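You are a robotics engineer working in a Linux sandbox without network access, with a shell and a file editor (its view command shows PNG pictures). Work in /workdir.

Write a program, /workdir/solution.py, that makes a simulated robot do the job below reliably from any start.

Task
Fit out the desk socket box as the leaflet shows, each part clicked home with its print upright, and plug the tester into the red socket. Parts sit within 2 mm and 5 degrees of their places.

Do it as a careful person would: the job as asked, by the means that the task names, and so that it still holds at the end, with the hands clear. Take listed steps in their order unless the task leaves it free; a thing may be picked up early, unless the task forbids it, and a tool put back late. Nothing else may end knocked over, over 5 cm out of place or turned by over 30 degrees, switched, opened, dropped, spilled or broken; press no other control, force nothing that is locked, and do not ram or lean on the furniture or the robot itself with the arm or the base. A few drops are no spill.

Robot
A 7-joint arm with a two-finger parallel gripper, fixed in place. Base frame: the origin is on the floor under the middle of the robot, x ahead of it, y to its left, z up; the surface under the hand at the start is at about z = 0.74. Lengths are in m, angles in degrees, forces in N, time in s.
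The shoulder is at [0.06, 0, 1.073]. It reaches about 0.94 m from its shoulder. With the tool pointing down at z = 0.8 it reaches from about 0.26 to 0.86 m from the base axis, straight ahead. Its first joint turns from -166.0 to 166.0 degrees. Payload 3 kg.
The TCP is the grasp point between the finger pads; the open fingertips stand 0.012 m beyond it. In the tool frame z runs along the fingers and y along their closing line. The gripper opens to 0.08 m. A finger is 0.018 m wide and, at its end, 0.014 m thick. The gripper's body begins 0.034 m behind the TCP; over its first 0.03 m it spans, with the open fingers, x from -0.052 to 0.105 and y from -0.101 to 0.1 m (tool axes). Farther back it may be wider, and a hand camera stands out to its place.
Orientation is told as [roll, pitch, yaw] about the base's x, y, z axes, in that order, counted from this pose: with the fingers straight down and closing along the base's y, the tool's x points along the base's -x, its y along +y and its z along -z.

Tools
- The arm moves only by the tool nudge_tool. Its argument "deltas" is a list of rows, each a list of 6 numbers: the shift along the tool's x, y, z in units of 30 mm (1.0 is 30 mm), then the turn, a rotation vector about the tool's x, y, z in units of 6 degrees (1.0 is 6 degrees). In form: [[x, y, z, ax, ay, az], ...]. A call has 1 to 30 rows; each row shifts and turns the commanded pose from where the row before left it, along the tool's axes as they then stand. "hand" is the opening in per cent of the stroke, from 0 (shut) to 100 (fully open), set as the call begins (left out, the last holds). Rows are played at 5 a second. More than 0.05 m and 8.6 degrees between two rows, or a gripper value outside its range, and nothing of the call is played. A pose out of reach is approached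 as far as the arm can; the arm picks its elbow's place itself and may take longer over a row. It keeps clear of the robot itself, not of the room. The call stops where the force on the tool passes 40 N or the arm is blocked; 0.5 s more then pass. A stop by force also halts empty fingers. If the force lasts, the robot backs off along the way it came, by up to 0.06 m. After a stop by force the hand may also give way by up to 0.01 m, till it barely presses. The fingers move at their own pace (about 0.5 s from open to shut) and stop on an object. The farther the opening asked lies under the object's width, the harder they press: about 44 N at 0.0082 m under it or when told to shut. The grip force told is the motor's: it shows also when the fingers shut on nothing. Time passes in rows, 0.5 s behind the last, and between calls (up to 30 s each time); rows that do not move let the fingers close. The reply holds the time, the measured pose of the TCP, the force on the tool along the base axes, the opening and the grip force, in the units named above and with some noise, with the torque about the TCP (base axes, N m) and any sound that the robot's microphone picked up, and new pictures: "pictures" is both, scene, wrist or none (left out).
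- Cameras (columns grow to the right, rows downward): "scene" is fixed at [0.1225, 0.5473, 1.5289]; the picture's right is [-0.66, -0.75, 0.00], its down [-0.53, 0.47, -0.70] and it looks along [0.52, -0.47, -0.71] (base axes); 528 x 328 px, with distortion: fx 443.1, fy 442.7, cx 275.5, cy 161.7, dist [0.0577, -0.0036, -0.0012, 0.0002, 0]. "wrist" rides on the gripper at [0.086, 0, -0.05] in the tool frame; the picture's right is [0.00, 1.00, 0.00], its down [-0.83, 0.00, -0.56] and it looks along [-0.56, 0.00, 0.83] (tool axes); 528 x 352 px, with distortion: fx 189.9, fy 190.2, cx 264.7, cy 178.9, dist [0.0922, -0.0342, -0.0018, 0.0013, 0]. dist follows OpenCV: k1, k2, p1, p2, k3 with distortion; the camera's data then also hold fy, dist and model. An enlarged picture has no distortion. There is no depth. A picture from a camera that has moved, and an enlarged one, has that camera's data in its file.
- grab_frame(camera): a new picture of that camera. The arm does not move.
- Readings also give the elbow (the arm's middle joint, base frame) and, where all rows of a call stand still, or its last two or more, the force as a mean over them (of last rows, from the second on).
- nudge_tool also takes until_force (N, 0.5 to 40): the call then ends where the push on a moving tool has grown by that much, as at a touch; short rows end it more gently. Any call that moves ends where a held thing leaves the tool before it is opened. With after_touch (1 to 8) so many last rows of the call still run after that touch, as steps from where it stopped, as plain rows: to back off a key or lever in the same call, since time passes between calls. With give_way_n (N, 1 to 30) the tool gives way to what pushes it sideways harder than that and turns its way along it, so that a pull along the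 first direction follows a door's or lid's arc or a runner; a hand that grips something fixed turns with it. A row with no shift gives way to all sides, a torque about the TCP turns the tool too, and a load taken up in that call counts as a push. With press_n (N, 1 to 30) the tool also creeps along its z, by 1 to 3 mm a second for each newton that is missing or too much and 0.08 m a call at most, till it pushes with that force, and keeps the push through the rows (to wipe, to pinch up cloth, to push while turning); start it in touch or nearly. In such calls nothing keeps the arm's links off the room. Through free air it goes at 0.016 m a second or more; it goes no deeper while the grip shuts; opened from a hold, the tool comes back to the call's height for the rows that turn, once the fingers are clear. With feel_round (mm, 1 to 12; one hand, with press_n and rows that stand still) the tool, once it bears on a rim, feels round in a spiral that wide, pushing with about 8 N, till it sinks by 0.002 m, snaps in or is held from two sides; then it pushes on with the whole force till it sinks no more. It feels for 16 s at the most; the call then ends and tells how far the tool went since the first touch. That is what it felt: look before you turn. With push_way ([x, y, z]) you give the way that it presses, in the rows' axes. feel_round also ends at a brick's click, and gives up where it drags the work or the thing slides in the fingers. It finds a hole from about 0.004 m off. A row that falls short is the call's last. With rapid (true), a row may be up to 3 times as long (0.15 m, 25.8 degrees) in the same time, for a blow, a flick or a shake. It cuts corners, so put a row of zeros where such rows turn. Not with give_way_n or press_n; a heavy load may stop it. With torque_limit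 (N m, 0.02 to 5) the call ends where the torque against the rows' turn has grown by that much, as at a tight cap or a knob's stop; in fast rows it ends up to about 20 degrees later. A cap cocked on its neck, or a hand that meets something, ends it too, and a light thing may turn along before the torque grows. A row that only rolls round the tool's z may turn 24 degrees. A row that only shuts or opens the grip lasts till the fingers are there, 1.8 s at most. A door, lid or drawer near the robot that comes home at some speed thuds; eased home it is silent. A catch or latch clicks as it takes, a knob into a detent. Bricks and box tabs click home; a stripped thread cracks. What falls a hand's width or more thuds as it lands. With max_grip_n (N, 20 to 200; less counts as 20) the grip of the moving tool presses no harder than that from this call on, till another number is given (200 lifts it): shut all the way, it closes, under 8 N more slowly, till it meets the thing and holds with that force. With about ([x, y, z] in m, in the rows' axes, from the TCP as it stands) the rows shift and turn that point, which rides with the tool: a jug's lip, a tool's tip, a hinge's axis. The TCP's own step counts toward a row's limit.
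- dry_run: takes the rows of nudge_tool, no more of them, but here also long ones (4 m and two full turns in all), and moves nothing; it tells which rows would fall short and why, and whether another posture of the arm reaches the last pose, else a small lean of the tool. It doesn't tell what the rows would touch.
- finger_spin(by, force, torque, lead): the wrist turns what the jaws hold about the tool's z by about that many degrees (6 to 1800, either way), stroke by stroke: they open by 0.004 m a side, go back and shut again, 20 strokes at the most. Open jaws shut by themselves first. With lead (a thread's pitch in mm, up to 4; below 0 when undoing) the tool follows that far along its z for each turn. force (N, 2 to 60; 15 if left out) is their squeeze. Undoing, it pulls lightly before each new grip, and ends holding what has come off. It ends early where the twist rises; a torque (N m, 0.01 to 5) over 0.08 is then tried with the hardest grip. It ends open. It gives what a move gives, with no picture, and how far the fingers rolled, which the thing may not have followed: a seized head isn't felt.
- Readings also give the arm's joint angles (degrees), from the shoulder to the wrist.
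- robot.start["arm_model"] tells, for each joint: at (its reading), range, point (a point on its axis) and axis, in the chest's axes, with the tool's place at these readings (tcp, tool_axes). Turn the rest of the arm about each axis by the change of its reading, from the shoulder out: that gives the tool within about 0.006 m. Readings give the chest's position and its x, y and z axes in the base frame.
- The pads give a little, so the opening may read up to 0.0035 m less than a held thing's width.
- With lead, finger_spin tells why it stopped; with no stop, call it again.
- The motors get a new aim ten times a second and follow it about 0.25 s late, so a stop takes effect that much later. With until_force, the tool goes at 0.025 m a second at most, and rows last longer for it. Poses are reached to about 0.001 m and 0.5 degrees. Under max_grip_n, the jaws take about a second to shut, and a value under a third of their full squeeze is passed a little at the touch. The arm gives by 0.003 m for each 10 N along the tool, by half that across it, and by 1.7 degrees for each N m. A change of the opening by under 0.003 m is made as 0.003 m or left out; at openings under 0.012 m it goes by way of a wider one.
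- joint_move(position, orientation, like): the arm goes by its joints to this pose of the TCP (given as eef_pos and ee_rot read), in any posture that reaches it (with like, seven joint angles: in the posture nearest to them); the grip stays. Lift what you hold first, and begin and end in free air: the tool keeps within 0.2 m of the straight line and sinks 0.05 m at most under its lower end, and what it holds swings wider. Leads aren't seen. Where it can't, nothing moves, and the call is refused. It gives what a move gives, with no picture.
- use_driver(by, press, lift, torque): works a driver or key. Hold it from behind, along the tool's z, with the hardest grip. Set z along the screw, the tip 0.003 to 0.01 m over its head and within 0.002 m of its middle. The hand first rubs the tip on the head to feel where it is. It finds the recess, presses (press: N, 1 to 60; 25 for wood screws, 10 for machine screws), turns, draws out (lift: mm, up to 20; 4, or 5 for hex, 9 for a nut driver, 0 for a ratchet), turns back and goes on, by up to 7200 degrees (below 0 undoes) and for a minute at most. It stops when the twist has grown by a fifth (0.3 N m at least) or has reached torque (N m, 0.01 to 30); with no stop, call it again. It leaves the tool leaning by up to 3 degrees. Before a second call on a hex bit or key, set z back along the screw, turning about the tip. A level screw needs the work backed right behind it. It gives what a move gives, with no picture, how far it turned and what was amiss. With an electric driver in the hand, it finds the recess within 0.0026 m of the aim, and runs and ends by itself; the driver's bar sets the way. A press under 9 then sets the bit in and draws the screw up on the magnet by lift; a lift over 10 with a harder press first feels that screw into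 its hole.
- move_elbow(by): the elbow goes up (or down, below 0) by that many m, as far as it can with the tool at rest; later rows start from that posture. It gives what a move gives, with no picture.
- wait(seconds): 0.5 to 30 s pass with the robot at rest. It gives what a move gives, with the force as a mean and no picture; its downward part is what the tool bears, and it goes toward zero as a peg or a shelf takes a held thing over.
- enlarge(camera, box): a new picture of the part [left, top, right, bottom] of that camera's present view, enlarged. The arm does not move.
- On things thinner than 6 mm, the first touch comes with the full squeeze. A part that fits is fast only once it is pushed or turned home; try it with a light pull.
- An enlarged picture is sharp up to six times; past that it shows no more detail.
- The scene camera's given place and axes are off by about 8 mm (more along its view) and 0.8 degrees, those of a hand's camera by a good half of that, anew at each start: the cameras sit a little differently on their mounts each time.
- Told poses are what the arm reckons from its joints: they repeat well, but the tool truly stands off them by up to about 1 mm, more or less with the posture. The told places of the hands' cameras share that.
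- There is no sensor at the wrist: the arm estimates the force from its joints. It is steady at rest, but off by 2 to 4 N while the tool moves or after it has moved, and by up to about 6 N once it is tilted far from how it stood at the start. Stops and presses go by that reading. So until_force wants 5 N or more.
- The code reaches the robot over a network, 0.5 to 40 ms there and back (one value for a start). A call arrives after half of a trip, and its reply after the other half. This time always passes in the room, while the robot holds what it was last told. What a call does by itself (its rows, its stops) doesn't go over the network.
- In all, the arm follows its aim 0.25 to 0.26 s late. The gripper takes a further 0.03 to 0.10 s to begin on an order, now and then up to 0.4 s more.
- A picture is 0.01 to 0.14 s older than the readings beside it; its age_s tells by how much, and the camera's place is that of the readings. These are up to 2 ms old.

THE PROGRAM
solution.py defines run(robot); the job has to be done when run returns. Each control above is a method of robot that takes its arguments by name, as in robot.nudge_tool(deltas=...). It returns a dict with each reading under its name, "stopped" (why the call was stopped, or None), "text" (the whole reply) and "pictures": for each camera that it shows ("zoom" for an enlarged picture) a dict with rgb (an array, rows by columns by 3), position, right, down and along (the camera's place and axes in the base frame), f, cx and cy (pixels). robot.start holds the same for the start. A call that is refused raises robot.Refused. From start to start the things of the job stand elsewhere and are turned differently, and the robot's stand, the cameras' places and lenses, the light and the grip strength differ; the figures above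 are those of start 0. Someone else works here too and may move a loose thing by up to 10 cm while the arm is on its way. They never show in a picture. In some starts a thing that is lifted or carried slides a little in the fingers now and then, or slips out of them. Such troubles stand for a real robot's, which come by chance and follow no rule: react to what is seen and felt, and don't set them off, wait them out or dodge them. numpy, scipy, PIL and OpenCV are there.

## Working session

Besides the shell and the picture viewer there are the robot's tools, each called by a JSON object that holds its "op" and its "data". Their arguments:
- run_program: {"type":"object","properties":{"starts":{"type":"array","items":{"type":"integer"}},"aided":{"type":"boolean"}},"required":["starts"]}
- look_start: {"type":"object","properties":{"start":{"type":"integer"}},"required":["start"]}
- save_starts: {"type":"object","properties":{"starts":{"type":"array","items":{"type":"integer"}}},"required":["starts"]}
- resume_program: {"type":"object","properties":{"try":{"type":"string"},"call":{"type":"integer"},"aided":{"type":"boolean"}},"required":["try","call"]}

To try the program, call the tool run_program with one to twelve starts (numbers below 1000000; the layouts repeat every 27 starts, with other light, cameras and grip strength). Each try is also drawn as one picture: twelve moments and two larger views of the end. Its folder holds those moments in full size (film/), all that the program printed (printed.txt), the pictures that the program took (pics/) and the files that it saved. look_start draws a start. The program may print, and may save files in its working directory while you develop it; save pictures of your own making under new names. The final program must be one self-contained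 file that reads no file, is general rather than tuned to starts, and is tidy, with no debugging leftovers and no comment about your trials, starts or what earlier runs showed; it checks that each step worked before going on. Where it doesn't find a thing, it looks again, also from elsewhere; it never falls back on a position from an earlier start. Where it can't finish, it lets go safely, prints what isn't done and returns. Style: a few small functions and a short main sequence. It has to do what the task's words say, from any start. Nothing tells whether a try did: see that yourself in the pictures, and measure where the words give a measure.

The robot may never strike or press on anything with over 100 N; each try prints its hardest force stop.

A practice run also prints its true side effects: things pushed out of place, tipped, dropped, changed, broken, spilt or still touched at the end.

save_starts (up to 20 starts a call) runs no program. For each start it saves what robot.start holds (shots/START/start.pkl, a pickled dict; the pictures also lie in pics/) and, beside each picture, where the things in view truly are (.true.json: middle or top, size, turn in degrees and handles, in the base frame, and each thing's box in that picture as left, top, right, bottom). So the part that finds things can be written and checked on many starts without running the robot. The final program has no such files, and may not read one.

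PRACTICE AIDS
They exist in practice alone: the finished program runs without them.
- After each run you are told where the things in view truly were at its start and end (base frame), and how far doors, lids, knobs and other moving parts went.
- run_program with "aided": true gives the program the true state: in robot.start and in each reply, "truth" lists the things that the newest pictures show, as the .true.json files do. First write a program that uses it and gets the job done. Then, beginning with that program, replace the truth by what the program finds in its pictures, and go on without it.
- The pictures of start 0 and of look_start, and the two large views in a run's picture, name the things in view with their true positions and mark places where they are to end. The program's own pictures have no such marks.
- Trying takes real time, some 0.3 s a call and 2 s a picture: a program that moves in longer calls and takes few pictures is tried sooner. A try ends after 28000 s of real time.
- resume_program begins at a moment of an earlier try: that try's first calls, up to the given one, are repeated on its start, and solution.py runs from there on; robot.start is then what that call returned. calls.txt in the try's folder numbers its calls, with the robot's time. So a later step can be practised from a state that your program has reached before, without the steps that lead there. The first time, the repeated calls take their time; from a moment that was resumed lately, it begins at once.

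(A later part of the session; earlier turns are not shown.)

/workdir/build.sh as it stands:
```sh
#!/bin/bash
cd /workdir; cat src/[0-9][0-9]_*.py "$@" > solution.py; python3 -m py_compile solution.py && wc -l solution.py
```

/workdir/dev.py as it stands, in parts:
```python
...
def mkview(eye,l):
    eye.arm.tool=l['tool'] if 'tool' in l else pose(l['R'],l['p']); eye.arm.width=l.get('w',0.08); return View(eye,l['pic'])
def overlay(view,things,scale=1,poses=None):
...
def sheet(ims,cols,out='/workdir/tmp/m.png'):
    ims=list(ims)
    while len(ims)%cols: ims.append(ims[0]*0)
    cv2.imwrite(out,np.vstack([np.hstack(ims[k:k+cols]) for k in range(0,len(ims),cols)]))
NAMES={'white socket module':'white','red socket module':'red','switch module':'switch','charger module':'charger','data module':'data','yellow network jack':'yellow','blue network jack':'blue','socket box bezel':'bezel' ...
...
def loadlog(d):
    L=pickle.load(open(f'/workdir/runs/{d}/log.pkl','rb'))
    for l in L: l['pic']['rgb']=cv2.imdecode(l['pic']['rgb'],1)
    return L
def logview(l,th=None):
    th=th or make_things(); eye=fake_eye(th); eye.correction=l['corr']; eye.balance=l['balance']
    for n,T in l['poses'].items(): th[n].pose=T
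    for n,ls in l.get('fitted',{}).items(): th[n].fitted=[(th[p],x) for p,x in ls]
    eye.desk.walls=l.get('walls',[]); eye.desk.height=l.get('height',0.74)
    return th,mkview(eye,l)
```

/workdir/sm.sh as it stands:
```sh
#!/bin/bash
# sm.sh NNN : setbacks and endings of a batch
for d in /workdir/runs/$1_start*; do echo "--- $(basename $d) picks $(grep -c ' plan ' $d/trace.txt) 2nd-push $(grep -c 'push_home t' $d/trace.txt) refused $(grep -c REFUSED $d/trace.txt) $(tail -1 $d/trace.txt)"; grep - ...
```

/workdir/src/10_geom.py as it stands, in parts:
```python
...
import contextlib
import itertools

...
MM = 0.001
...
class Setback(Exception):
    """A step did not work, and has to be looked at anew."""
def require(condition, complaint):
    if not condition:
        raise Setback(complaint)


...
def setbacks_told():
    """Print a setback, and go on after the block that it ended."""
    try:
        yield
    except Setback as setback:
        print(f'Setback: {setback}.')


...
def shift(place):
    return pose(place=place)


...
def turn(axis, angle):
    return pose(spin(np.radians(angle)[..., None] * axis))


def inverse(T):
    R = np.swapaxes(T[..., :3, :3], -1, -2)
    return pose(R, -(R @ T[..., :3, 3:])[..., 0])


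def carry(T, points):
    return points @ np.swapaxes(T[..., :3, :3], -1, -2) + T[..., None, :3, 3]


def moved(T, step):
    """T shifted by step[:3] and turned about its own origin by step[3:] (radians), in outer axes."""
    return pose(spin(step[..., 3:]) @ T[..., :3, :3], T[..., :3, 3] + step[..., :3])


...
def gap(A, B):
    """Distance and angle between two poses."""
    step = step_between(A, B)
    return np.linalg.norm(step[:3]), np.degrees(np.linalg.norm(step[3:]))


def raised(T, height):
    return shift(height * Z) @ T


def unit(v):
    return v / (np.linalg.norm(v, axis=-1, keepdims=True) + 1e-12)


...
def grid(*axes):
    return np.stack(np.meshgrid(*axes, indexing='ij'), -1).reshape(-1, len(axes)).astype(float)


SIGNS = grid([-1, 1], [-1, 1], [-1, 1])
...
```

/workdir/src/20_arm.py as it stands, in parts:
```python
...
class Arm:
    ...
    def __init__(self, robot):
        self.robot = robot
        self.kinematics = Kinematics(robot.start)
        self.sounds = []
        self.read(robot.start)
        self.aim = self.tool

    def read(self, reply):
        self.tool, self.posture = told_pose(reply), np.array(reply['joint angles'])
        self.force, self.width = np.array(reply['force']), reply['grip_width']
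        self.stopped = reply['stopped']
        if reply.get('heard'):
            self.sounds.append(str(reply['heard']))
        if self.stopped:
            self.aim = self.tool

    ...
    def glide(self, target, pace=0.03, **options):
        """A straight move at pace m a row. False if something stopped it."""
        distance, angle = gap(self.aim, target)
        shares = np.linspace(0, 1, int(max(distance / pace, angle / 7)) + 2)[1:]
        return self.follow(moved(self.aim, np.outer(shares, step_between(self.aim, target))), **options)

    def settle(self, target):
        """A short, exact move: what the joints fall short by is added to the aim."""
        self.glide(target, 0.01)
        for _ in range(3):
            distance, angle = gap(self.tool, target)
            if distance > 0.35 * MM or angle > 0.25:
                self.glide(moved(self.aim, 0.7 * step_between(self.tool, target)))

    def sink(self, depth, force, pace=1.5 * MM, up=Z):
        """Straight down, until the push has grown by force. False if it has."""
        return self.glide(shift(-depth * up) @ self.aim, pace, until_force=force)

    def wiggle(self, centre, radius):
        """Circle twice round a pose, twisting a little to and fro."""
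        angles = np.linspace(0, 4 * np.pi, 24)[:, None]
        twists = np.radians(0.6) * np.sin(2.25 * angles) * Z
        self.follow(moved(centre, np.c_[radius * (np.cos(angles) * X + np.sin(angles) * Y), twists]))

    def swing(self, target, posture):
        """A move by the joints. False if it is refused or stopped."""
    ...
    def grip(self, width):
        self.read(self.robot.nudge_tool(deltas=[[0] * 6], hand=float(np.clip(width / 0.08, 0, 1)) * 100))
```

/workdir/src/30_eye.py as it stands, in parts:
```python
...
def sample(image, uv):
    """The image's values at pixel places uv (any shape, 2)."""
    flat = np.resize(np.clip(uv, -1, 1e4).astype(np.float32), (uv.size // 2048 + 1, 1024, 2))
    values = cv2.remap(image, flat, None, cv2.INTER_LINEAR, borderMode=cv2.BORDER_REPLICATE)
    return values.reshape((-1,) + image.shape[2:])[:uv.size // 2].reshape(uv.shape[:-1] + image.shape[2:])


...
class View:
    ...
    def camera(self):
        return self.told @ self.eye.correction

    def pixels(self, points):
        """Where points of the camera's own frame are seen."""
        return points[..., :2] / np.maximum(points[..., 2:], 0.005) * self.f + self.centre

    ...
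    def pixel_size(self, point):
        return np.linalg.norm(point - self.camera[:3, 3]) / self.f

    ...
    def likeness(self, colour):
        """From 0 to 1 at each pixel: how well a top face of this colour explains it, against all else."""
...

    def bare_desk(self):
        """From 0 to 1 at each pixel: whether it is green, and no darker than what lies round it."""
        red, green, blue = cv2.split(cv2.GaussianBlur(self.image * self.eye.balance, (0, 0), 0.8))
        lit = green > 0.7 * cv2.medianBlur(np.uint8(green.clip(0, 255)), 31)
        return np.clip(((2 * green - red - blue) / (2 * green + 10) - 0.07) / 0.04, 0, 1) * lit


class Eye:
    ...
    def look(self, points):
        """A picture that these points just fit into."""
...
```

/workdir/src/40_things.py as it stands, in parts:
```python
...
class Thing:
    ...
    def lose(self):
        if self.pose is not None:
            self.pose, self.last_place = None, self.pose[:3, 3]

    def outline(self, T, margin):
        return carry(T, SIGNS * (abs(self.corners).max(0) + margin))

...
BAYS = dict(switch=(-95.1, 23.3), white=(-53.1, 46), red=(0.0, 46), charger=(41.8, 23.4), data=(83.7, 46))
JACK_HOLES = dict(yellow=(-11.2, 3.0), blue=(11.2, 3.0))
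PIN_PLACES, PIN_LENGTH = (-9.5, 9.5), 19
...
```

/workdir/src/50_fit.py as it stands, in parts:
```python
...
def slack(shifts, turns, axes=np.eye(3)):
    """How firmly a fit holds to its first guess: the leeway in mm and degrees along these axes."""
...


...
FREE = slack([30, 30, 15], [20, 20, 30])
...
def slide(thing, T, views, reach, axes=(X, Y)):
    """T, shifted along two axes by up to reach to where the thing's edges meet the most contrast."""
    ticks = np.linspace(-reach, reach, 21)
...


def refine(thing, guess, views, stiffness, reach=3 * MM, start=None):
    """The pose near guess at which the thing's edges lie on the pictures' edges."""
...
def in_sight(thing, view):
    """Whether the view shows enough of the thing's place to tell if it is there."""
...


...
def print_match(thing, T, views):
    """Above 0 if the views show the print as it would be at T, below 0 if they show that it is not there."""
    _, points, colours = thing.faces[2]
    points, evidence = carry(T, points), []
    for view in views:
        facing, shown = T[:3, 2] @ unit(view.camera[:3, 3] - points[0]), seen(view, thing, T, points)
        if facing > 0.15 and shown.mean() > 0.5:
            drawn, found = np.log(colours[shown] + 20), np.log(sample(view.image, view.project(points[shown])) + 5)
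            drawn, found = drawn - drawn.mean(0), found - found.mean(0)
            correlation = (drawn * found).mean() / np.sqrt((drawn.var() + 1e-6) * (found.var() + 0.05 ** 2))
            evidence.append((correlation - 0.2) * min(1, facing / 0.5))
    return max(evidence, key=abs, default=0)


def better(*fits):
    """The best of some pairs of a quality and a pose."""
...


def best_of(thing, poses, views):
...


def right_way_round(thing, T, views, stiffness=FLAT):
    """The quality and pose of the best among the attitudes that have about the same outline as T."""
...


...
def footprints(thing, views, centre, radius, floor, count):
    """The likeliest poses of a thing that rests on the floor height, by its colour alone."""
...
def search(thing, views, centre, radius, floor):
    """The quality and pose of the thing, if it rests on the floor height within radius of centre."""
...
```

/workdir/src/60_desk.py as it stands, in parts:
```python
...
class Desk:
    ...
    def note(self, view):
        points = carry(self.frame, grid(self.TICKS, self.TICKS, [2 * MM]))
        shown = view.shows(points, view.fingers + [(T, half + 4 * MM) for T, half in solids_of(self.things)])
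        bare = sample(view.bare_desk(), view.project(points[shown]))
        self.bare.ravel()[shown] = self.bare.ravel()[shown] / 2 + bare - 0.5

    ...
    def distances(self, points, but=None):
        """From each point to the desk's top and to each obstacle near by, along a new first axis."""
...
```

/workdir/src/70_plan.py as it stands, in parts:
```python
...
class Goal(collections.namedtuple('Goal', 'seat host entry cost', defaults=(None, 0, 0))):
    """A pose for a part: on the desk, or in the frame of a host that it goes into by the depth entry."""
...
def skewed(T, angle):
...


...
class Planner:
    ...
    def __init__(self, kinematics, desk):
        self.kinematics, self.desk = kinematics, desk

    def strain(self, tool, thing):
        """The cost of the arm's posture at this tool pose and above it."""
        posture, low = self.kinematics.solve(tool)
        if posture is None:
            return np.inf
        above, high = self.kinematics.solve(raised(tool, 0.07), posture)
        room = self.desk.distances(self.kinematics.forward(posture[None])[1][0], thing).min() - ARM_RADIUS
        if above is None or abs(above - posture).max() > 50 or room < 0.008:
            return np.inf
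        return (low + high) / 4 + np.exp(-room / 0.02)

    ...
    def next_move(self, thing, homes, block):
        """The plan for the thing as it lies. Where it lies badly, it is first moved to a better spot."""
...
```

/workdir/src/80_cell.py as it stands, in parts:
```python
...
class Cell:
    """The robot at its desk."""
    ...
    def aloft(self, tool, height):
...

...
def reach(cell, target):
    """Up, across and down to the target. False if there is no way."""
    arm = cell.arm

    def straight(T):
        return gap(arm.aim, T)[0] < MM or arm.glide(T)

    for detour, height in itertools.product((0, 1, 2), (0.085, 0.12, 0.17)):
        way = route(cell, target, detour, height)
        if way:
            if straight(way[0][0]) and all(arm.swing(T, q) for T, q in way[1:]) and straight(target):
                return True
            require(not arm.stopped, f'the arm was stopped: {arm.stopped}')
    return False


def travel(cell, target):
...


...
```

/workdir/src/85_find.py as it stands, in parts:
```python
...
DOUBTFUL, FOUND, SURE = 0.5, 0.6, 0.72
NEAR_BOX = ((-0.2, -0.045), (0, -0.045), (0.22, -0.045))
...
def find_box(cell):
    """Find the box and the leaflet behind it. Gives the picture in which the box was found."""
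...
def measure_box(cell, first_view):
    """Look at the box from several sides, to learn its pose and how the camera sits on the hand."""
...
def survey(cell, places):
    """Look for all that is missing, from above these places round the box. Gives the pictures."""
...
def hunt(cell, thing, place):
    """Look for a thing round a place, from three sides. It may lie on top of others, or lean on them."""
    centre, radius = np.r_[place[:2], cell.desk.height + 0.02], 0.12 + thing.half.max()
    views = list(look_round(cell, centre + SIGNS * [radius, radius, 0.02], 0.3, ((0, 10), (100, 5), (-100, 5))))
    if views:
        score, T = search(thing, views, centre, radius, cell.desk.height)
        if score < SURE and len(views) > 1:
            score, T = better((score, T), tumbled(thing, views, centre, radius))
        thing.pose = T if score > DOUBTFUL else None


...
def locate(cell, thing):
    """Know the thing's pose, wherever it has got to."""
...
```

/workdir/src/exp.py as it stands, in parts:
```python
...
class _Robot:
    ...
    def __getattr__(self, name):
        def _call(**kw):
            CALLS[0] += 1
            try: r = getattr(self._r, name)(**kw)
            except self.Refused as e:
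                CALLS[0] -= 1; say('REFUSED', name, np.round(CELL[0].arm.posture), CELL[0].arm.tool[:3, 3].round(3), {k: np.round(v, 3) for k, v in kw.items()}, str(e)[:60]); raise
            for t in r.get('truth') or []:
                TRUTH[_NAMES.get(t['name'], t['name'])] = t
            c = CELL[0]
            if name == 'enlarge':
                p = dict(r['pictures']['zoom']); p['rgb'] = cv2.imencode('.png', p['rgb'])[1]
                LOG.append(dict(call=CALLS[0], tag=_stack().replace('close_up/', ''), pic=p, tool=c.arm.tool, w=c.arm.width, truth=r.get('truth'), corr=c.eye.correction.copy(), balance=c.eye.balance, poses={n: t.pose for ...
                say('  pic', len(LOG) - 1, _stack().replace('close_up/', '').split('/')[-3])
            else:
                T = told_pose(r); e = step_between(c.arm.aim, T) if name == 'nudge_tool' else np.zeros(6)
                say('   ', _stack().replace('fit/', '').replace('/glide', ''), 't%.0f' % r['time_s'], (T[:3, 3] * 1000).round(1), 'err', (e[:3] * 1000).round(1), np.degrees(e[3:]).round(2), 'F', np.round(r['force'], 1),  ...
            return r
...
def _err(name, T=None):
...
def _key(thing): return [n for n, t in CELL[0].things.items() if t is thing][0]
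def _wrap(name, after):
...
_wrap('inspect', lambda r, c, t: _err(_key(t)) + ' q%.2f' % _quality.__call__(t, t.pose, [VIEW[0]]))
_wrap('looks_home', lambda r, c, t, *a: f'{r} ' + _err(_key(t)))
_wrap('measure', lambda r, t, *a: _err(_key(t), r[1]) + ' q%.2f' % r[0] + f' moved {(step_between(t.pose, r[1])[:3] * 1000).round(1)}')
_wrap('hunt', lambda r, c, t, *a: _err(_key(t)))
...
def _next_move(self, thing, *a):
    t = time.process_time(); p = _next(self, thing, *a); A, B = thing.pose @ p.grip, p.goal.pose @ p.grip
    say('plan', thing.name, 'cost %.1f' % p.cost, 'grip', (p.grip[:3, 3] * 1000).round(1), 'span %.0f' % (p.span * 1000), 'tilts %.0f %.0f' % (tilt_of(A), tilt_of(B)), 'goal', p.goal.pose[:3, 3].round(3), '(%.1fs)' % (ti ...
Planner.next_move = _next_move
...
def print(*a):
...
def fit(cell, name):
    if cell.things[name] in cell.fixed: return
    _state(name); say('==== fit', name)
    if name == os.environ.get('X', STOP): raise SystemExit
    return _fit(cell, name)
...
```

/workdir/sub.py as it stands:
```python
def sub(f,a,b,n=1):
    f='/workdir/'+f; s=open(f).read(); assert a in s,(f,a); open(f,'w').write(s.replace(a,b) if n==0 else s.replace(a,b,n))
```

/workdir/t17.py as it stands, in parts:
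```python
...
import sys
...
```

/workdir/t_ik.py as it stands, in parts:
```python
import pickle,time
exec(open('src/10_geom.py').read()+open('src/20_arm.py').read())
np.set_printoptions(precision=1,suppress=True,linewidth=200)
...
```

View /workdir/tmp/m.png

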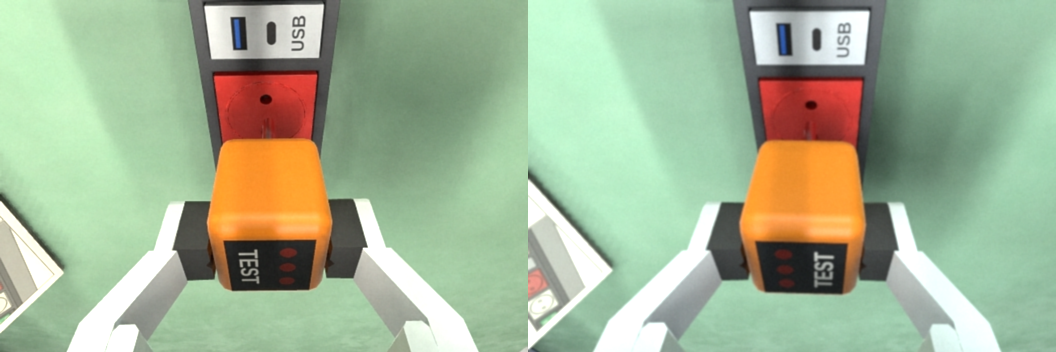

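```bash
cd /workdir && python3 - <<'E'
from sub import sub
sub('src/50_fit.py',"unit(view.camera[:3, 3] - points[0]), seen","unit(view.camera[:3, 3] - points.mean(0)), seen")
sub('src/20_arm.py',"        self.sounds = []\n","        self.clicked = False\n")
sub('src/20_arm.py',"""        if reply.get('heard'):
            self.sounds.append(str(reply['heard']))
""","""        self.clicked |= any(sound in str(reply.get('heard')) for sound in ('snap', 'click'))
""")
sub('src/80_cell.py',"""    def straight(T):
        return gap(arm.aim, T)[0] < MM or arm.glide(T)
""","""    def straight(T, pace):
        return gap(arm.aim, T)[0] < MM or arm.glide(T, pace)
""")
sub('src/80_cell.py',"if straight(way[0][0]) and all(arm.swing(T, q) for T, q in way[1:]) and straight(target):","if straight(way[0][0], 0.025) and all(arm.swing(T, q) for T, q in way[1:]) and straight(target, 0.01):")
sub('src/70_plan.py',"        self.kinematics, self.desk = kinematics, desk\n","        self.kinematics, self.desk, self.failures = kinematics, desk, []\n")
sub('src/70_plan.py','"""The cost of the arm\'s posture at this tool pose and above it."""','"""The cost of the arm\'s posture at this tool pose and above it, and of having failed there before."""')
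sub('src/70_plan.py',"        return (low + high) / 4 + np.exp(-room / 0.02)","        failures = sum(np.less(gap(tool, failed), (0.02, 12)).all() for failed in self.failures)\n        return (low + high) / 4 + np.exp(-room / 0.02) + 0.7 * failures ** 2")
E
cat > src/90_job.py <<'E'


# ---------------------------------------------------------------- taking and fitting parts

Seat = collections.namedtuple('Seat', 'host place entry')
SEATS = {name: Seat('box', (x, 0, 13), 28) for name, (x, _) in BAYS.items()}
SEATS.update({name: Seat('data', (*hole, 18), 18.2) for name, hole in JACK_HOLES.items()})
SEATS.update(bezel=Seat('box', (0, 0, 26), 14), tester=Seat('red', (0, 0, 39.3), PIN_LENGTH))
STEPS = (('red', 'white', 'data', 'charger', 'switch'), ('yellow', 'blue'), ('bezel',), ('tester',))
HOVER = 12 * MM
PUSHES = ((13 * MM, 30), (24 * MM, 36))


def close_up(cell, thing):
    return cell.eye.look(thing.outline(thing.pose, 0.008))


def measure(thing, view, leeway):
    """The quality and pose of a thing, from a picture of where it should be."""
    start = slide(thing, thing.pose, [view], 3 * MM)
    return best_of(thing, [refine(thing, thing.pose, [view], leeway, start=start)], [view])


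def check_place(cell, thing):
    """Take a thing's exact place, unless it is hidden. A loose thing has to be where it was."""
    view, loose = close_up(cell, thing), thing in cell.loose()
    if in_sight(thing, view):
        leeway = slack([5, 5, 1], [0.3, 0.3, 5]) if loose else slack([2, 2, 1], [0.1, 0.1, 0.3 if thing.long else 1])
        score, T = measure(thing, view, leeway)
        if loose and score < DOUBTFUL:
            thing.lose()
            raise Setback(f'the {thing.name} is not where it was')
        thing.pose = T


def check_hold(cell):
    """Measure how the held thing sits between the fingers. It can slide and turn along the pads only."""
    thing, tool = cell.held, cell.arm.tool
    thing.pose, axes = tool @ inverse(cell.grip), tool[:3, :3]
    views = [close_up(cell, thing)]

    def fitted(angles, play):
        starts = [slide(thing, tool @ turn(Y, angle) @ inverse(cell.grip), views, 8 * MM, axes.T[::2]) for angle in angles]
        leeway = slack([5, 0.5, 5], [0.5, play, 0.5], axes)
        return best_of(thing, [refine(thing, T, views, leeway) for T in starts + [thing.pose]], views)

    score, T = fitted([0], 1)
    if score < SURE:
        turned = fitted([0, -7, 7, -15, 15, -25, 25], 10)
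        score, T = turned if turned[0] > score + 0.1 else (score, T)
    require(score > DOUBTFUL, f'the {thing.name} is not in the fingers as it was taken')
    require(thing.long or print_match(thing, T @ turn(Z, 180), views) < print_match(thing, T, views) + 0.05,
            f'the {thing.name} is the other way round')
    thing.pose, cell.grip = T, inverse(T) @ tool


def check_home(cell, thing):
    """The part has to be seen where it is believed to be."""
    score, T = measure(thing, close_up(cell, thing), slack([3, 3, 5], [3, 3, 3]))
    require(score > DOUBTFUL and np.less(gap(T, thing.pose), (2.5 * MM, 5)).all(), f'the {thing.name} does not look home')


def over(goal, grip, height):
    """The tool's pose that holds a thing so high above the rim of its goal."""
    return raised(goal.pose, goal.entry + height) @ grip


def take(cell, thing, plan):
    """Shut the fingers on the thing and lift it a little. False if it is fast."""
    arm, tool = cell.arm, skewed(thing.pose, plan.skew) @ plan.grip
    up = unit(Z - tool[2, 1] * tool[:3, 1])
    arm.grip(plan.opening)
    travel(cell, shift(0.05 * up) @ tool)
    check_place(cell, thing)
    place = skewed(thing.pose, plan.skew)
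    tool = place @ plan.grip
    arm.settle(shift(0.04 * up) @ tool)
    if not arm.sink(0.04, 8, 4 * MM, up):
        require(gap(arm.tool, tool)[0] < 2.5 * MM, f'the fingers met something on the way to the {thing.name}')
        arm.glide(raised(arm.tool, 0.5 * MM))
    arm.grip(0)
    require(abs(arm.width - plan.span + MM) < 4 * MM, f'the fingers missed the {thing.name}')
    cell.held, cell.origin, arm.clicked = thing, place, False
    cell.grip = plan.grip @ shift(carry(inverse(tool), arm.tool[None, :3, 3])[0] * [1, 0, 1])
    came_up = arm.sink(-0.03, 12, 5 * MM)
    require(came_up or arm.tool[2, 3] < tool[2, 3] + 5 * MM, f'the {thing.name} did not come up with the hand')
    return came_up


def let_go(cell, T=None):
    """Take the load off, open the fingers a little and rise. What they held is then expected at T."""
    arm = cell.arm
    arm.glide(arm.tool)
    if cell.held:
        cell.held.pose, cell.held = T, None
    arm.grip(arm.width + 0.01)
    arm.glide(raised(arm.aim, 0.04), 0.01)


def feel_way_in(arm, rim):
    """Rub the held part in widening circles on the rim that it has met. True once it has slipped in."""
    touch = arm.tool[2, 3] - rim[2, 3]
    for radius in (1, 1.8, 2.6) if touch < 3 * MM else ():
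        arm.wiggle(raised(rim, touch - 4.5 * MM), radius * MM)
        if arm.tool[2, 3] - rim[2, 3] < touch - 2.3 * MM:
            return arm.glide(arm.tool)
    return False


def line_up(cell, goal):
    """Bring the held thing over its goal by eye, and past the rim if there is one. Gives the way left to go."""
    arm = cell.arm
    for _ in range(3):
        travel(cell, over(goal, cell.grip, HOVER))
        check_hold(cell)
        if goal.host in cell.loose():
            check_place(cell, goal.host)
        arm.settle(over(goal, cell.grip, 2.5 * MM))
        if not goal.entry or arm.sink(8.5 * MM, 6) or feel_way_in(arm, over(goal, cell.grip, 0)):
            return arm.tool[2, 3] - (goal.pose @ cell.grip)[2, 3]
    raise Setback(f'the {cell.held.name} does not go into the {goal.host.name}')


def set_down(cell, goal):
    arm = cell.arm
    arm.sink(line_up(cell, goal) + 7 * MM, 5)
    require(abs(arm.tool[2, 3] - (goal.pose @ cell.grip)[2, 3]) < 4.5 * MM, f'the {cell.held.name} finds no footing')
    let_go(cell, goal.pose)


def push_home(cell, home, way):
    """Push the held part this way into its host, and harder unless it clicks. Then let go."""
    arm = cell.arm
    for overshoot, force in PUSHES:
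        arm.sink(way + overshoot, force)
        if arm.clicked:
            break
        arm.glide(arm.tool)
        way = 0
    let_go(cell, home.pose)


def recover(cell):
    """After a setback, get the hand free. What it still holds goes back to where it came from."""
    arm = cell.arm
    for _ in range(3):
        if cell.held:
            arm.grip(0)
            cell.held.pose = arm.tool @ inverse(cell.grip)
            if arm.width < 5 * MM:
                cell.held.lose()
                cell.held = None
        with setbacks_told():
            if cell.held and gap(cell.held.pose, cell.origin)[0] > 5 * MM:
                travel(cell, raised(cell.origin @ cell.grip, 0.025))
                arm.sink(0.04, 5)
            return let_go(cell, cell.origin)
    arm.sink(arm.tool[2, 3] - cell.desk.height, 5)
    let_go(cell)


def prepare(cell, thing, homes):
    """Find the part and plan its next move: aside, onto the block, or into its home."""
    block = cell.things['block']
    if block.pose is None:
        locate(cell, block)
    locate(cell, thing)
    return cell.planner.next_move(thing, homes, block)


def carry_out(cell, thing, plan, home):
    """Make the planned move. True if that has brought the part home."""
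    goal = plan.goal
    if goal.entry:
        # Seen from where the hand will bring the part, the small errors of arm and camera cancel.
        travel(cell, over(goal, plan.grip, HOVER))
        check_place(cell, goal.host)
    if not take(cell, thing, plan):
        require(gap(cell.origin, home.pose)[0] < 3 * MM, f'the {thing.name} is stuck')
        push_home(cell, home, 0)
        return True
    if goal.host is not home.host:
        set_down(cell, goal)
        return False
    push_home(cell, home, line_up(cell, goal))
    require(cell.arm.clicked, f'the {thing.name} did not click')
    check_home(cell, thing)
    return True


def fit(cell, name):
    """Bring one part from where it lies to its place. False if that has not worked yet."""
    thing, seat = cell.things[name], SEATS[name]
    host, place = cell.things[seat.host], np.array(seat.place) * MM
    homes = [Goal(shift(place) @ turn(Z, yaw), host, seat.entry * MM) for yaw in (0, 180)[:1 + thing.dark_foot]]
    for _ in range(8):
        plan = None
        try:
            plan = prepare(cell, thing, homes)
            pick = skewed(thing.pose, plan.skew) @ plan.grip
            if carry_out(cell, thing, plan, homes[0]):
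                host.fitted.append((thing, place))
                cell.fixed.append(thing)
                return True
        except Setback as setback:
            print(f'Setback: {setback}.')
            recover(cell)
            if plan is None:
                break
            cell.planner.failures += [pick, plan.goal.pose @ plan.grip]
    return False


def do_step(cell, names):
    """Fit the parts of one step of the leaflet. One that fails is tried again after the others."""
    for _ in range(4):
        names = [name for name in names if not fit(cell, name)]
    require(not names, 'a step of the leaflet cannot be finished')


def run(robot):
    cell = Cell(robot)
    with setbacks_told():
        measure_box(cell, find_box(cell))
        survey(cell, NEAR_BOX)
        for names in STEPS:
            do_step(cell, names)
    cell.arm.glide(cell.aloft(cell.arm.aim, 0.15), 0.02)
    undone = [cell.things[name].name for names in STEPS for name in names if cell.things[name] not in cell.fixed]
    print(f'Not fitted: {", ".join(undone)}.' if undone else 'All parts are home, and the tester is plugged in.')
E
python3 t17.py 016_start{0,2,6} 017_start{1,3,4,5,7,9} | grep -v bezel; python3 t14.py 016_start{0,2,6} 017_start{1,3,4,5,7,9}
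```

```text
data module 0.49/0.26 0.49/0.24 0.49/0.24 0.49/0.25 0.53/0.08 0.56/0.13 0.56/0.13 0.63/0.22 0.68/0.24 0.70/0.25 0.69/0.22 0.67/0.24 0.67/0.25 0.67/0.25
charger 0.58/-0.28 0.54/-0.22 0.59/-0.27 0.57/-0.19 0.60/-0.28 0.61/-0.28 0.51/-0.19 0.60/-0.17 0.58/-0.18 0.57/-0.18
switch 0.37/0.28 0.38/0.28 0.39/0.29 0.36/0.27 0.36/0.27 0.35/0.27 0.36/0.27 0.35/0.27 0.36/0.27 0.41/0.31 0.39/0.28 0.26/0.19 0.26/0.19 0.38/0.28 0.37/0.28
yellow jack 0.42/0.12 0.47/0.20 0.42/0.11 0.54/0.26 0.52/0.22 0.58/0.25 0.55/0.21 0.57/0.22 0.58/0.23 0.57/0.26 0.55/0.25 0.54/0.25 0.59/0.24
blue jack 0.30/0.04 0.39/0.09 0.42/0.16 0.43/0.16 0.42/0.10 0.32/0.05 0.29/0.04 0.44/0.11
tester 0.51/0.41 0.55/0.44 0.54/0.39 0.50/0.42
('bezel', 0, np.True_) [-0.01 -0.01  0.    0.08  0.08  0.09] 6
('blue', 0, np.True_) [0.04 0.09 0.1  0.12 0.12 0.12 0.14 0.15 0.18 0.18 0.21 0.25] 12
('blue', 90, np.False_) [0.12 0.14 0.14 0.15 0.17 0.18 0.19] 7
('blue', 90, np.True_) [-0.01 -0.    0.01  0.04  0.05  0.05  0.06  0.08] 8
('charger', 0, np.True_) [-0.71 -0.7  -0.65 -0.14 -0.    0.01  0.02  0.03  0.03  0.22  0.31  0.37] 31
('charger', 90, np.False_) [0.19 0.29 0.35] 3
('charger', 90, np.True_) [0.33 0.35 0.36 0.39 0.4  0.42 0.43] 7
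('data', 0, np.True_) [-0.    0.42  0.42  0.43  0.44  0.44  0.46  0.48  0.5   0.53  0.54] 11
('red', 0, np.True_) [-0.58 -0.49 -0.48 -0.46 -0.45 -0.43 -0.05 -0.04 -0.    0.08  0.24  0.27] 37
('switch', 0, np.True_) [0.1  0.12 0.12 0.14 0.14 0.14 0.15 0.15 0.15] 9
('switch', 90, np.False_) [0.38 0.42] 2
('switch', 90, np.True_) [0.04 0.08 0.11 0.13 0.13 0.13 0.16] 7
('tester', 0, np.True_) [0.1  0.11 0.11 0.12 0.13 0.13 0.14 0.14 0.14 0.14] 10
('tester', 90, np.False_) [0.39] 1
('tester', 90, np.True_) [0.08 0.09 0.1  0.12 0.12] 5
('white', 0, np.True_) [-0.73 -0.62 -0.04  0.04  0.07  0.08  0.09  0.1   0.11  0.21  0.23  0.28] 25
('yellow', 0, np.True_) [0.11 0.12 0.12 0.13 0.14 0.15 0.15 0.15 0.16 0.16 0.17 0.17] 15
('yellow', 90, np.False_) [0.14 0.17 0.24] 3
('yellow', 90, np.True_) [0.01 0.05 0.05 0.07 0.09 0.11 0.11 0.12 0.12 0.12 0.12 0.12] 22
[('016_start0', 73, 'blue', np.float64(-0.013), np.float64(0.42)), ('016_start0', 80, 'blue', np.float64(0.009), np.float64(0.42)), ('017_start4', 81, 'yellow', np.float64(0.007), np.float64(0.41)), ('017_start4', 153, 'red', np.float64(-0.053), np.float64(0.79)), ('017_start4', 161, 'white', np.float64(-0.038), np.float64(0.96)), ('017_start4', 161, 'red', np.float64(-0.043), np.float64(0.91)), ('017_start4', 163, 'charger', np.float64(-0.139), np.float64(0.96)), ('017_start4', 173, 'charger', np.float64(0.008), np.float64(0.84)), ('017_start4', 183, 'charger', np.float64(0.02), np.float64(0.84)), ('017_start4', 193, 'charger', np.float64(0.026), np.float64(0.84)), ('017_start4', 203, 'charger', np.float64(-0.003), np.float64(0.84)), ('017_start4', 223, 'data', np.float64(-0.004), np.float64(0.71)), ('017_start7', 111, 'bezel', np.float64(0.002), np.float64(0.93)), ('017_start7', 119, 'bezel', np.float64(-0.007), np.float64(0.93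)), ('017_start7', 127, 'bezel', np.float64(-0.01), np.float64(0.93)), ('017_start7', 144, 'red', np.float64(-0.0), np.float64(0.93)), ('017_start7', 149, 'red', np.float64(-0.455), np.float64(0.93)), ('017_start7', 149, 'charger', np.float64(-0.709), np.float64(0.97)), ('017_start7', 154, 'red', np.float64(-0.455), np.float64(0.93)), ('017_start7', 154, 'charger', np.float64(-0.651), np.float64(0.97)), ('017_start7', 155, 'white', np.float64(-0.623), np.float64(0.98)), ('017_start7', 155, 'red', np.float64(-0.431), np.float64(0.92)), ('017_start7', 156, 'red', np.float64(-0.578), np.float64(0.64)), ('017_start7', 172, 'white', np.float64(-0.728), np.float64(0.98)), ('017_start7', 172, 'red', np.float64(-0.478), np.float64(0.92)), ('017_start7', 177, 'red', np.float64(-0.493), np.float64(0.93)), ('017_start7', 177, 'charger', np.float64(-0.7), np.float64(0.97)), ('017_start9', 71, 'blue', np.float64(-0.005), np.float64(0.39))]
```

```bash
cd /workdir && grep -E "pic|hunt|PRINT" runs/017_start1/trace.txt | awk '{n=substr($1,2)+0; if(n>=215&&n<=250) print}' | cut -c1-150
```

```text
[215] pic 48 recheck
[216] pic 49 inspect
[219] pic 50 check_place
[223] pic 51 check_place
[229] PRINT Setback: the arm was stopped: the held thing left the tool; the commanded pose is now the measured one.
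[234] move_on/locate/hunt/look_round/reach_any/reach/swing t328 [677. 107. 987.2] err [0. 0. 0.] [0. 0. 0.] F [2.3 0.5 -0.1] w9.9 
[235] pic 52 look_round
[236] move_on/locate/hunt/look_round/reach_any/reach/swing t331 [667.4 96.7 987.] err [0. 0. 0.] [0. 0. 0.] F [2.2 1. -1.1] w9.9 
[237] pic 53 look_round
[238] move_on/locate/hunt/look_round/reach_any/reach/swing t336 [666.8 112.2 986.9] err [0. 0. 0.] [0. 0. 0.] F [0.9 -0.6 0.] w9.9 
[239] pic 54 look_round
[239] hunt charger:None (0.6s)
[241] pic 55 survey
[243] pic 56 survey
[245] pic 57 survey
[246] move_on/locate/hunt/look_round/reach_any/reach/swing t348 [247.7 522.3 987.1] err [0. 0. 0.] [0. 0. 0.] F [1.9 -1.5 -0.4] w9.9 
[247] pic 58 look_round
[248] move_on/locate/hunt/look_round/reach_any/reach/swing t351 [253.1 508.2 987.3] err [0. 0. 0.] [0. 0. 0.] F [1.7 1.2 -0.6] w9.9 
[249] pic 59 look_round
[250] move_on/locate/hunt/look_round/reach_any/reach/swing t356 [238.7 515.2 987.5] err [0. 0. 0.] [0. 0. 0.] F [0.8 1.7 -0.9] w9.9 
```

```bash
cd /workdir && python3 - <<'E'
from dev import *
L=loadlog('017_start1'); ims=[]; lk=[]
for k in (52,53,54):
    th,v=logview(L[k]); ims.append(np.uint8(v.image[:352,:528,::-1])); lk.append(np.uint8(np.dstack([v.likeness('grey')[:352,:528]*255]*3)))
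sheet([cv2.resize(i,None,fx=0.8,fy=0.8,interpolation=cv2.INTER_AREA) for i in ims+lk],3)
print([t for t in L[52]['truth'] if 'charger' in t['name']], v.f)
E
```

```text
[{'name': 'charger module', 'centre': [0.665, 0.097, 0.794], 'size': [0.022, 0.045, 0.042], 'yaw': -90.0, 'tilt': 31, 'foot_top_z': [0.77, 0.818]}] 314.2
```

View /workdir/tmp/m.png

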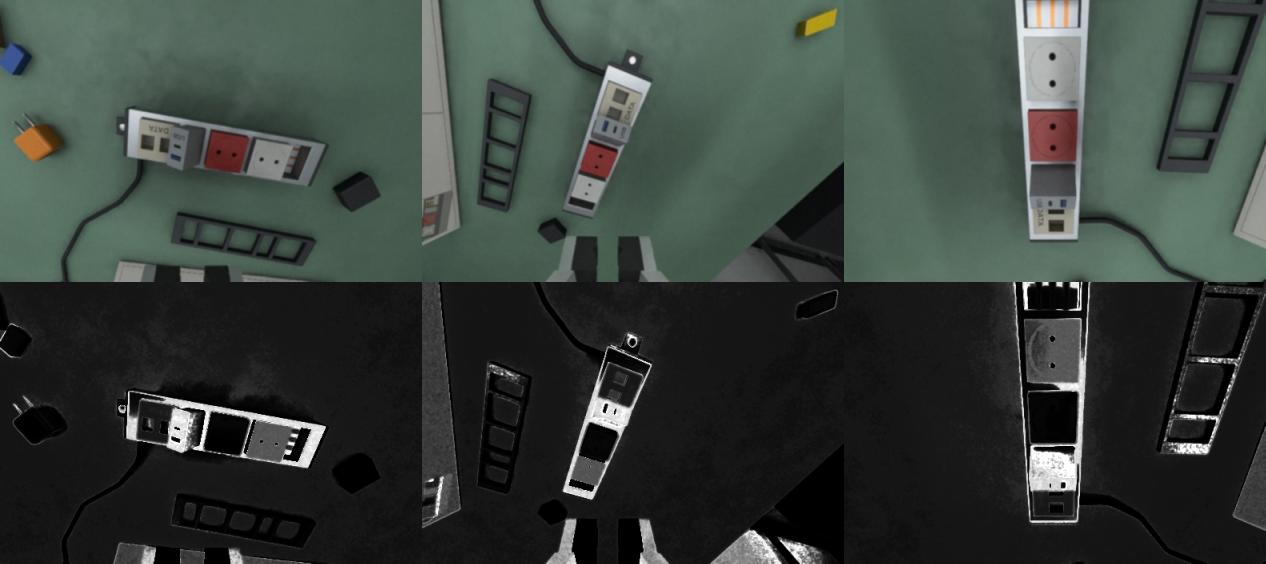

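```bash
cd /workdir && cat > src/55_tumble.py <<'E'


def rough_match(thing, poses, views, span):
    """For many poses at once: how well edges lie within span of the thing's, with its colour between them."""
    a, b, c = grid([-1, 1], [-1, 1], np.linspace(-0.8, 0.8, 5)).T
    sides = np.vstack([np.roll(np.c_[a, b, c], k, 1) for k in range(3)])
    points, along = sides * thing.half, abs(sides) < 1
    flesh = thing.faces[2][1][:30] * np.c_[np.full((30, 2), 0.9), np.linspace(-0.9, 0.9, 30)]
    desk, score = views[0].eye.desk, 0
    for view in views:
        local = inverse(view.camera) @ poses
        facing = ((inverse(local)[:, None, :3, 3] - points) * sides > 0) & ~along
        weight = np.array([0, 1, 0.4])[facing.sum(2)]
        uv = view.pixels(carry(local, points))
        step = unit(view.pixels(carry(local, points + along * MM)) - uv)[..., ::-1] * [-1, 1]
        step *= max(span / view.pixel_size(poses[0, :3, 3]), 1)
        jump = np.linalg.norm(sample(view.image, uv + step) - sample(view.image, uv - step), axis=2)
        colour = sample(view.likeness(thing.colour) - view.bare, view.pixels(carry(local, flesh)))
        score += (weight * jump / (jump + 25)).sum(1) / weight.sum(1) + 0.3 * colour.mean(1)
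    inside = desk.distances(carry(poses, flesh), thing) <= 0
    return score / len(views) - 0.4 * inside.any(0).mean(1)


def tumbled(thing, views, centre, radius):
    """The quality and pose of a thing that lies on others or leans on them, by a random search in all attitudes."""
    random, desk = np.random.default_rng(0), views[0].eye.desk
    seeds = [T for floor in (0, 0.02, 0.04, 0.055) for T in footprints(thing, views, centre, radius, desk.height + floor, 3)]
    if not seeds:
        return 0.0, None
    poses, angle = np.array(seeds), 0.2 if thing.long else 2.0
    for span, keep in ((4, 200), (3, 120), (2.5, 60), (2, 40), (1.5, 30), (1, 20), (1, 20)):
        steps = random.normal(size=(len(poses), (20000 if span == 4 else 4000) // len(poses), 6))
        steps *= np.repeat([span * (2 if span == 4 else 1) * MM, angle], 3)
        steps[:, 0] = 0
        tries = moved(poses[:, None], steps)
        scores = rough_match(thing, tries.reshape(-1, 4, 4), views, span * MM).reshape(len(poses), -1)
        if span < 4:
            scores = np.where(scores == scores.max(1, keepdims=True), scores, -1)
        poses = tries.reshape(-1, 4, 4)[np.argsort(-scores.ravel())[:keep]]
        angle = 0.8 * span * MM / thing.half.max()
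    distinct = []
    for T in poses:
        corners = thing.outline(T, 0) if False else carry(T, SIGNS * thing.half)
        if all(np.linalg.norm(corners[:, None] - other, axis=2).min(1).max() > 5 * MM for _, other in distinct):
            distinct.append((T, corners))
    return better(*(right_way_round(thing, T, views, FREE) for T, _ in distinct[:3]))
E
python3 - <<'E'
from sub import sub
sub('src/30_eye.py',"""    def bare_desk(self):""","""    @functools.cached_property
    def bare(self):""")
sub('src/10_geom.py',"import itertools","import functools\nimport itertools")
sub('src/60_desk.py',"view.bare_desk()","view.bare")
E
cat > t18.py <<'E'
# tumbled on logged views: t18.py "[(run,name,[pics])]"
from dev import *
import sys
def trial(run,name,pics,radius=0.14,L=None):
    L=L or loadlog(run); th,v=logview(L[pics[0]]); V=[mkview(v.eye,L[k]) for k in pics]; t=th[name]; t.pose=None
    tr=[x for k in pics for x in L[k]['truth'] if NAMES.get(x['name'])==name][0]
    c=np.array(tr['centre'])+[0.02,-0.02,0]; t0=time.time(); q,T=tumbled(t,V,c,radius); dt=time.time()-t0
    qf,Tf=search(t,V,c,radius,v.eye.desk.height)
    mid=carry(T,((t.corners.min(0)+t.corners.max(0))/2)[None])[0]
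    print(run,name,pics,'q%.2f flat%.2f'%(q,qf),'d',((mid-tr['centre'])*1000).round(0),'tilt %.0f/%d'%(np.degrees(np.arccos(T[2,2])),tr['tilt']),'%.0fs'%dt,flush=True)
    t.pose=T; return t,V
if __name__=='__main__':
    ims=[]
    for a in eval(sys.argv[1]):
        t,V=trial(*a); ims+=[overlay(v,[t]) for v in V]
    sheet([cv2.resize(i,None,fx=0.8,fy=0.8,interpolation=cv2.INTER_AREA) for i in ims],3)
E
python3 t18.py "[('017_start1','charger',[52,53,54]),('017_start1','switch',[52,53,54]),('017_start1','bezel',[52,53,54])]"
```

```text
017_start1 charger [52, 53, 54] q0.82 flat0.00 d [ 1. -0. -2.] tilt 31/31 3s
017_start1 switch [52, 53, 54] q0.90 flat0.89 d [-1.  2. -4.] tilt 91/90 3s
017_start1 bezel [52, 53, 54] q0.87 flat0.88 d [ 0.  1. -3.] tilt 0/0 3s
```

```bash
cd /workdir && python3 - <<'E'
from sub import sub
sub('src/85_find.py',"((0, 10), (100, 5), (-100, 5))","((0, 10), (100, -10), (-100, -10))")
sub('src/55_tumble.py',"thing.outline(T, 0) if False else ","")
sub('src/exp.py',"_wrap('looks_home', lambda r, c, t, *a: f'{r} ' + _err(_key(t)))\n","")
sub('src/exp.py',"    if cell.things[name] in cell.fixed: return\n","    if cell.things[name] in cell.fixed: return True\n")
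sub('src/exp.py',"'span %.0f' % (p.span * 1000)","'span %.0f skew %d' % (p.span * 1000, p.skew)")
sub('src/exp.py',".replace('fit/', '')",".replace('do_step/', '').replace('fit/', '').replace('carry_out/', '').replace('prepare/', '')")
sub('sm.sh',"""2nd-push $(grep -c 'push_home t' $d/trace.txt)""","""wiggles $(grep -c 'wiggle' $d/trace.txt)""")
E
./build.sh src/exp.py
```

```text
1743 solution.py
```

{"op": "run_program", "data": {"starts": [3,9,10,11,12,13], "aided": true}}

```text
start 3: the program ran to its end; ended at 739 s after 518 calls; force stops 0; side effects: none; picture: runs/019_start3/film.png
truly, at the start (base frame, m): white socket module middle [0.463, 0.441, 0.761], turned 51.0 degrees; red socket module middle [0.368, 0.62, 0.761], turned 113.0 degrees; switch module middle [0.4, 0.498, 0.751], turned 177.0 degrees; charger module middle [0.656, 0.546, 0.751], turned -34.0 degrees; data module middle [0.632, 0.307, 0.761], turned 70.0 degrees; yellow network jack middle [0.667, 0.629, 0.747], turned 68.0 degrees; blue network jack middle [0.721, 0.321, 0.747], turned 24.0 degrees; socket box bezel middle [0.501, 0.723, 0.746], turned 144.0 degrees; socket tester middle [0.505, 0.372, 0.757], turned -105.0 degrees
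truly, at the end (base frame, m): white socket module middle [0.542, 0.54, 0.773], turned 135.0 degrees; red socket module middle [0.58, 0.502, 0.773], turned -45.0 degrees; switch module middle [0.513, 0.569, 0.774], turned -45.0 degrees; charger module middle [0.609, 0.472, 0.773], turned -45.0 degrees; data module middle [0.639, 0.443, 0.773], turned -45.0 degrees; yellow network jack middle [0.633, 0.453, 0.791], turned -45.0 degrees; blue network jack middle [0.649, 0.437, 0.791], turned -45.0 degrees; socket box bezel middle [0.58, 0.502, 0.786], turned -45.0 degrees; socket tester middle [0.58, 0.502, 0.803], turned -45.0 degrees; leaflet middle [0.708, 0.792, 0.873], turned -43.0 degrees

start 9: the program ran to its end; ended at 717 s after 531 calls; force stops 0; side effects: none; picture: runs/019_start9/film.png
truly, at the start (base frame, m): white socket module middle [0.185, 0.559, 0.761], turned 153.0 degrees; red socket module middle [0.027, 0.551, 0.761], turned -163.0 degrees; switch module middle [0.021, 0.795, 0.751], turned 81.0 degrees; charger module middle [0.039, 0.469, 0.751], turned -100.0 degrees; data module middle [0.264, 0.658, 0.761], turned 134.0 degrees; yellow network jack middle [0.173, 0.449, 0.747], turned -12.0 degrees; blue network jack middle [0.306, 0.444, 0.747], turned -120.0 degrees; socket box bezel middle [-0.15, 0.679, 0.746], turned -98.0 degrees; socket tester middle [0.27, 0.844, 0.764], turned 50.0 degrees
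truly, at the end (base frame, m): white socket module middle [0.002, 0.665, 0.773], turned -180.0 degrees; red socket module middle [0.055, 0.665, 0.773], turned 0.0 degrees; switch module middle [-0.04, 0.665, 0.774], turned 0.0 degrees; charger module middle [0.097, 0.665, 0.773], turned 0.0 degrees; data module middle [0.139, 0.665, 0.773], turned 0.0 degrees; yellow network jack middle [0.127, 0.668, 0.791], turned 0.0 degrees; blue network jack middle [0.15, 0.668, 0.791], turned 0.0 degrees; socket box bezel middle [0.055, 0.665, 0.786], turned 0.0 degrees; socket tester middle [0.055, 0.665, 0.803], turned 0.0 degrees; leaflet middle [0.021, 1.004, 0.873], turned 0.0 degrees

start 10: the program ran to its end; ended at 651 s after 483 calls; force stops 0; side effects: none; picture: runs/019_start10/film.png
truly, at the start (base frame, m): white socket module middle [0.287, 0.846, 0.761], turned 112.0 degrees; red socket module middle [0.39, 0.37, 0.761], turned -145.0 degrees; switch module middle [0.516, 0.342, 0.751], turned -1.0 degrees; charger module middle [0.252, 0.539, 0.751], turned 31.0 degrees; data module middle [0.602, 0.573, 0.761], turned 50.0 degrees; yellow network jack middle [0.486, 0.228, 0.747], turned -73.0 degrees; blue network jack middle [0.645, 0.362, 0.747], turned -94.0 degrees; socket box bezel middle [0.415, 0.699, 0.746], turned -42.0 degrees; socket tester middle [0.585, 0.176, 0.757], turned 52.0 degrees
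truly, at the end (base frame, m): white socket module middle [0.472, 0.54, 0.773], turned -45.0 degrees; red socket module middle [0.509, 0.502, 0.773], turned 135.0 degrees; switch module middle [0.442, 0.569, 0.774], turned -45.0 degrees; charger module middle [0.539, 0.472, 0.773], turned -45.0 degrees; data module middle [0.568, 0.443, 0.773], turned -45.0 degrees; yellow network jack middle [0.562, 0.453, 0.791], turned -45.0 degrees; blue network jack middle [0.578, 0.437, 0.791], turned -45.0 degrees; socket box bezel middle [0.509, 0.502, 0.786], turned -45.0 degrees; socket tester middle [0.509, 0.502, 0.803], turned -45.0 degrees; leaflet middle [0.597, 0.821, 0.873], turned -43.0 degrees

start 11: the program ran to its end; ended at 781 s after 579 calls; force stops 0; side effects: none; picture: runs/019_start11/film.png
truly, at the start (base frame, m): white socket module middle [0.097, 0.712, 0.761], turned 103.0 degrees; red socket module middle [0.269, 0.486, 0.761], turned -49.0 degrees; switch module middle [0.535, 0.695, 0.751], turned 148.0 degrees; charger module middle [0.272, 0.606, 0.751], turned 86.0 degrees; data module middle [0.393, 0.498, 0.761], turned 113.0 degrees; yellow network jack middle [0.433, 0.685, 0.747], turned -119.0 degrees; blue network jack middle [0.327, 0.541, 0.747], turned 161.0 degrees; socket box bezel middle [0.307, 0.81, 0.746], turned -33.0 degrees; socket tester middle [0.535, 0.532, 0.757], turned 120.0 degrees
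truly, at the end (base frame, m): white socket module middle [0.33, 0.681, 0.773], turned 135.0 degrees; red socket module middle [0.368, 0.643, 0.773], turned 135.0 degrees; switch module middle [0.301, 0.711, 0.774], turned -45.0 degrees; charger module middle [0.397, 0.614, 0.773], turned -45.0 degrees; data module middle [0.427, 0.584, 0.773], turned -45.0 degrees; yellow network jack middle [0.421, 0.594, 0.791], turned -45.0 degrees; blue network jack middle [0.437, 0.579, 0.791], turned -45.0 degrees; socket box bezel middle [0.368, 0.643, 0.786], turned -45.0 degrees; socket tester middle [0.368, 0.644, 0.803], turned -45.0 degrees; leaflet middle [0.513, 0.951, 0.873], turned -50.0 degrees

start 12: the program ran to its end; ended at 840 s after 616 calls; force stops 0; side effects: none; picture: runs/019_start12/film.png
truly, at the start (base frame, m): white socket module middle [0.57, 0.012, 0.761], turned 44.0 degrees; red socket module middle [0.56, 0.321, 0.761], turned 96.0 degrees; switch module middle [0.79, 0.159, 0.751], turned 154.0 degrees; charger module middle [0.586, 0.441, 0.751], turned -69.0 degrees; data module middle [0.538, 0.194, 0.761], turned 22.0 degrees; yellow network jack middle [0.797, 0.063, 0.747], turned 91.0 degrees; blue network jack middle [0.471, 0.002, 0.747], turned -79.0 degrees; socket box bezel middle [0.753, 0.361, 0.746], turned -66.0 degrees; socket tester middle [0.671, -0.18, 0.757], turned 43.0 degrees
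truly, at the end (base frame, m): white socket module middle [0.665, 0.148, 0.773], turned 90.0 degrees; red socket module middle [0.665, 0.095, 0.773], turned 90.0 degrees; switch module middle [0.665, 0.19, 0.774], turned -90.0 degrees; charger module middle [0.665, 0.053, 0.773], turned -90.0 degrees; data module middle [0.665, 0.012, 0.773], turned -90.0 degrees; yellow network jack middle [0.668, 0.023, 0.791], turned -90.0 degrees; blue network jack middle [0.668, 0.0, 0.791], turned -90.0 degrees; socket box bezel middle [0.665, 0.095, 0.786], turned -90.0 degrees; socket tester middle [0.665, 0.095, 0.803], turned -90.0 degrees; leaflet middle [0.974, 0.171, 0.873], turned -93.0 degrees

start 13: the program ran to its end; ended at 721 s after 515 calls; force stops 0; side effects: none; picture: runs/019_start13/film.png
truly, at the start (base frame, m): white socket module middle [0.587, 0.132, 0.761], turned 153.0 degrees; red socket module middle [0.585, 0.276, 0.761], turned 23.0 degrees; switch module middle [0.703, 0.256, 0.751], turned -178.0 degrees; charger module middle [0.35, 0.207, 0.751], turned -85.0 degrees; data module middle [0.521, -0.144, 0.761], turned 95.0 degrees; yellow network jack middle [0.729, -0.059, 0.747], turned -65.0 degrees; blue network jack middle [0.565, 0.065, 0.747], turned 42.0 degrees; socket box bezel middle [0.818, 0.169, 0.746], turned 107.0 degrees; socket tester middle [0.647, -0.164, 0.757], turned -15.0 degrees
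truly, at the end (base frame, m): white socket module middle [0.665, 0.148, 0.773], turned 90.0 degrees; red socket module middle [0.665, 0.095, 0.773], turned 90.0 degrees; switch module middle [0.665, 0.19, 0.774], turned -90.0 degrees; charger module middle [0.665, 0.053, 0.773], turned -90.0 degrees; data module middle [0.665, 0.011, 0.773], turned -90.0 degrees; yellow network jack middle [0.668, 0.023, 0.791], turned -90.0 degrees; blue network jack middle [0.668, 0.0, 0.791], turned -90.0 degrees; socket box bezel middle [0.665, 0.095, 0.786], turned -90.0 degrees; socket tester middle [0.665, 0.095, 0.803], turned -90.0 degrees; leaflet middle [1.002, 0.14, 0.873], turned -89.0 degrees
```

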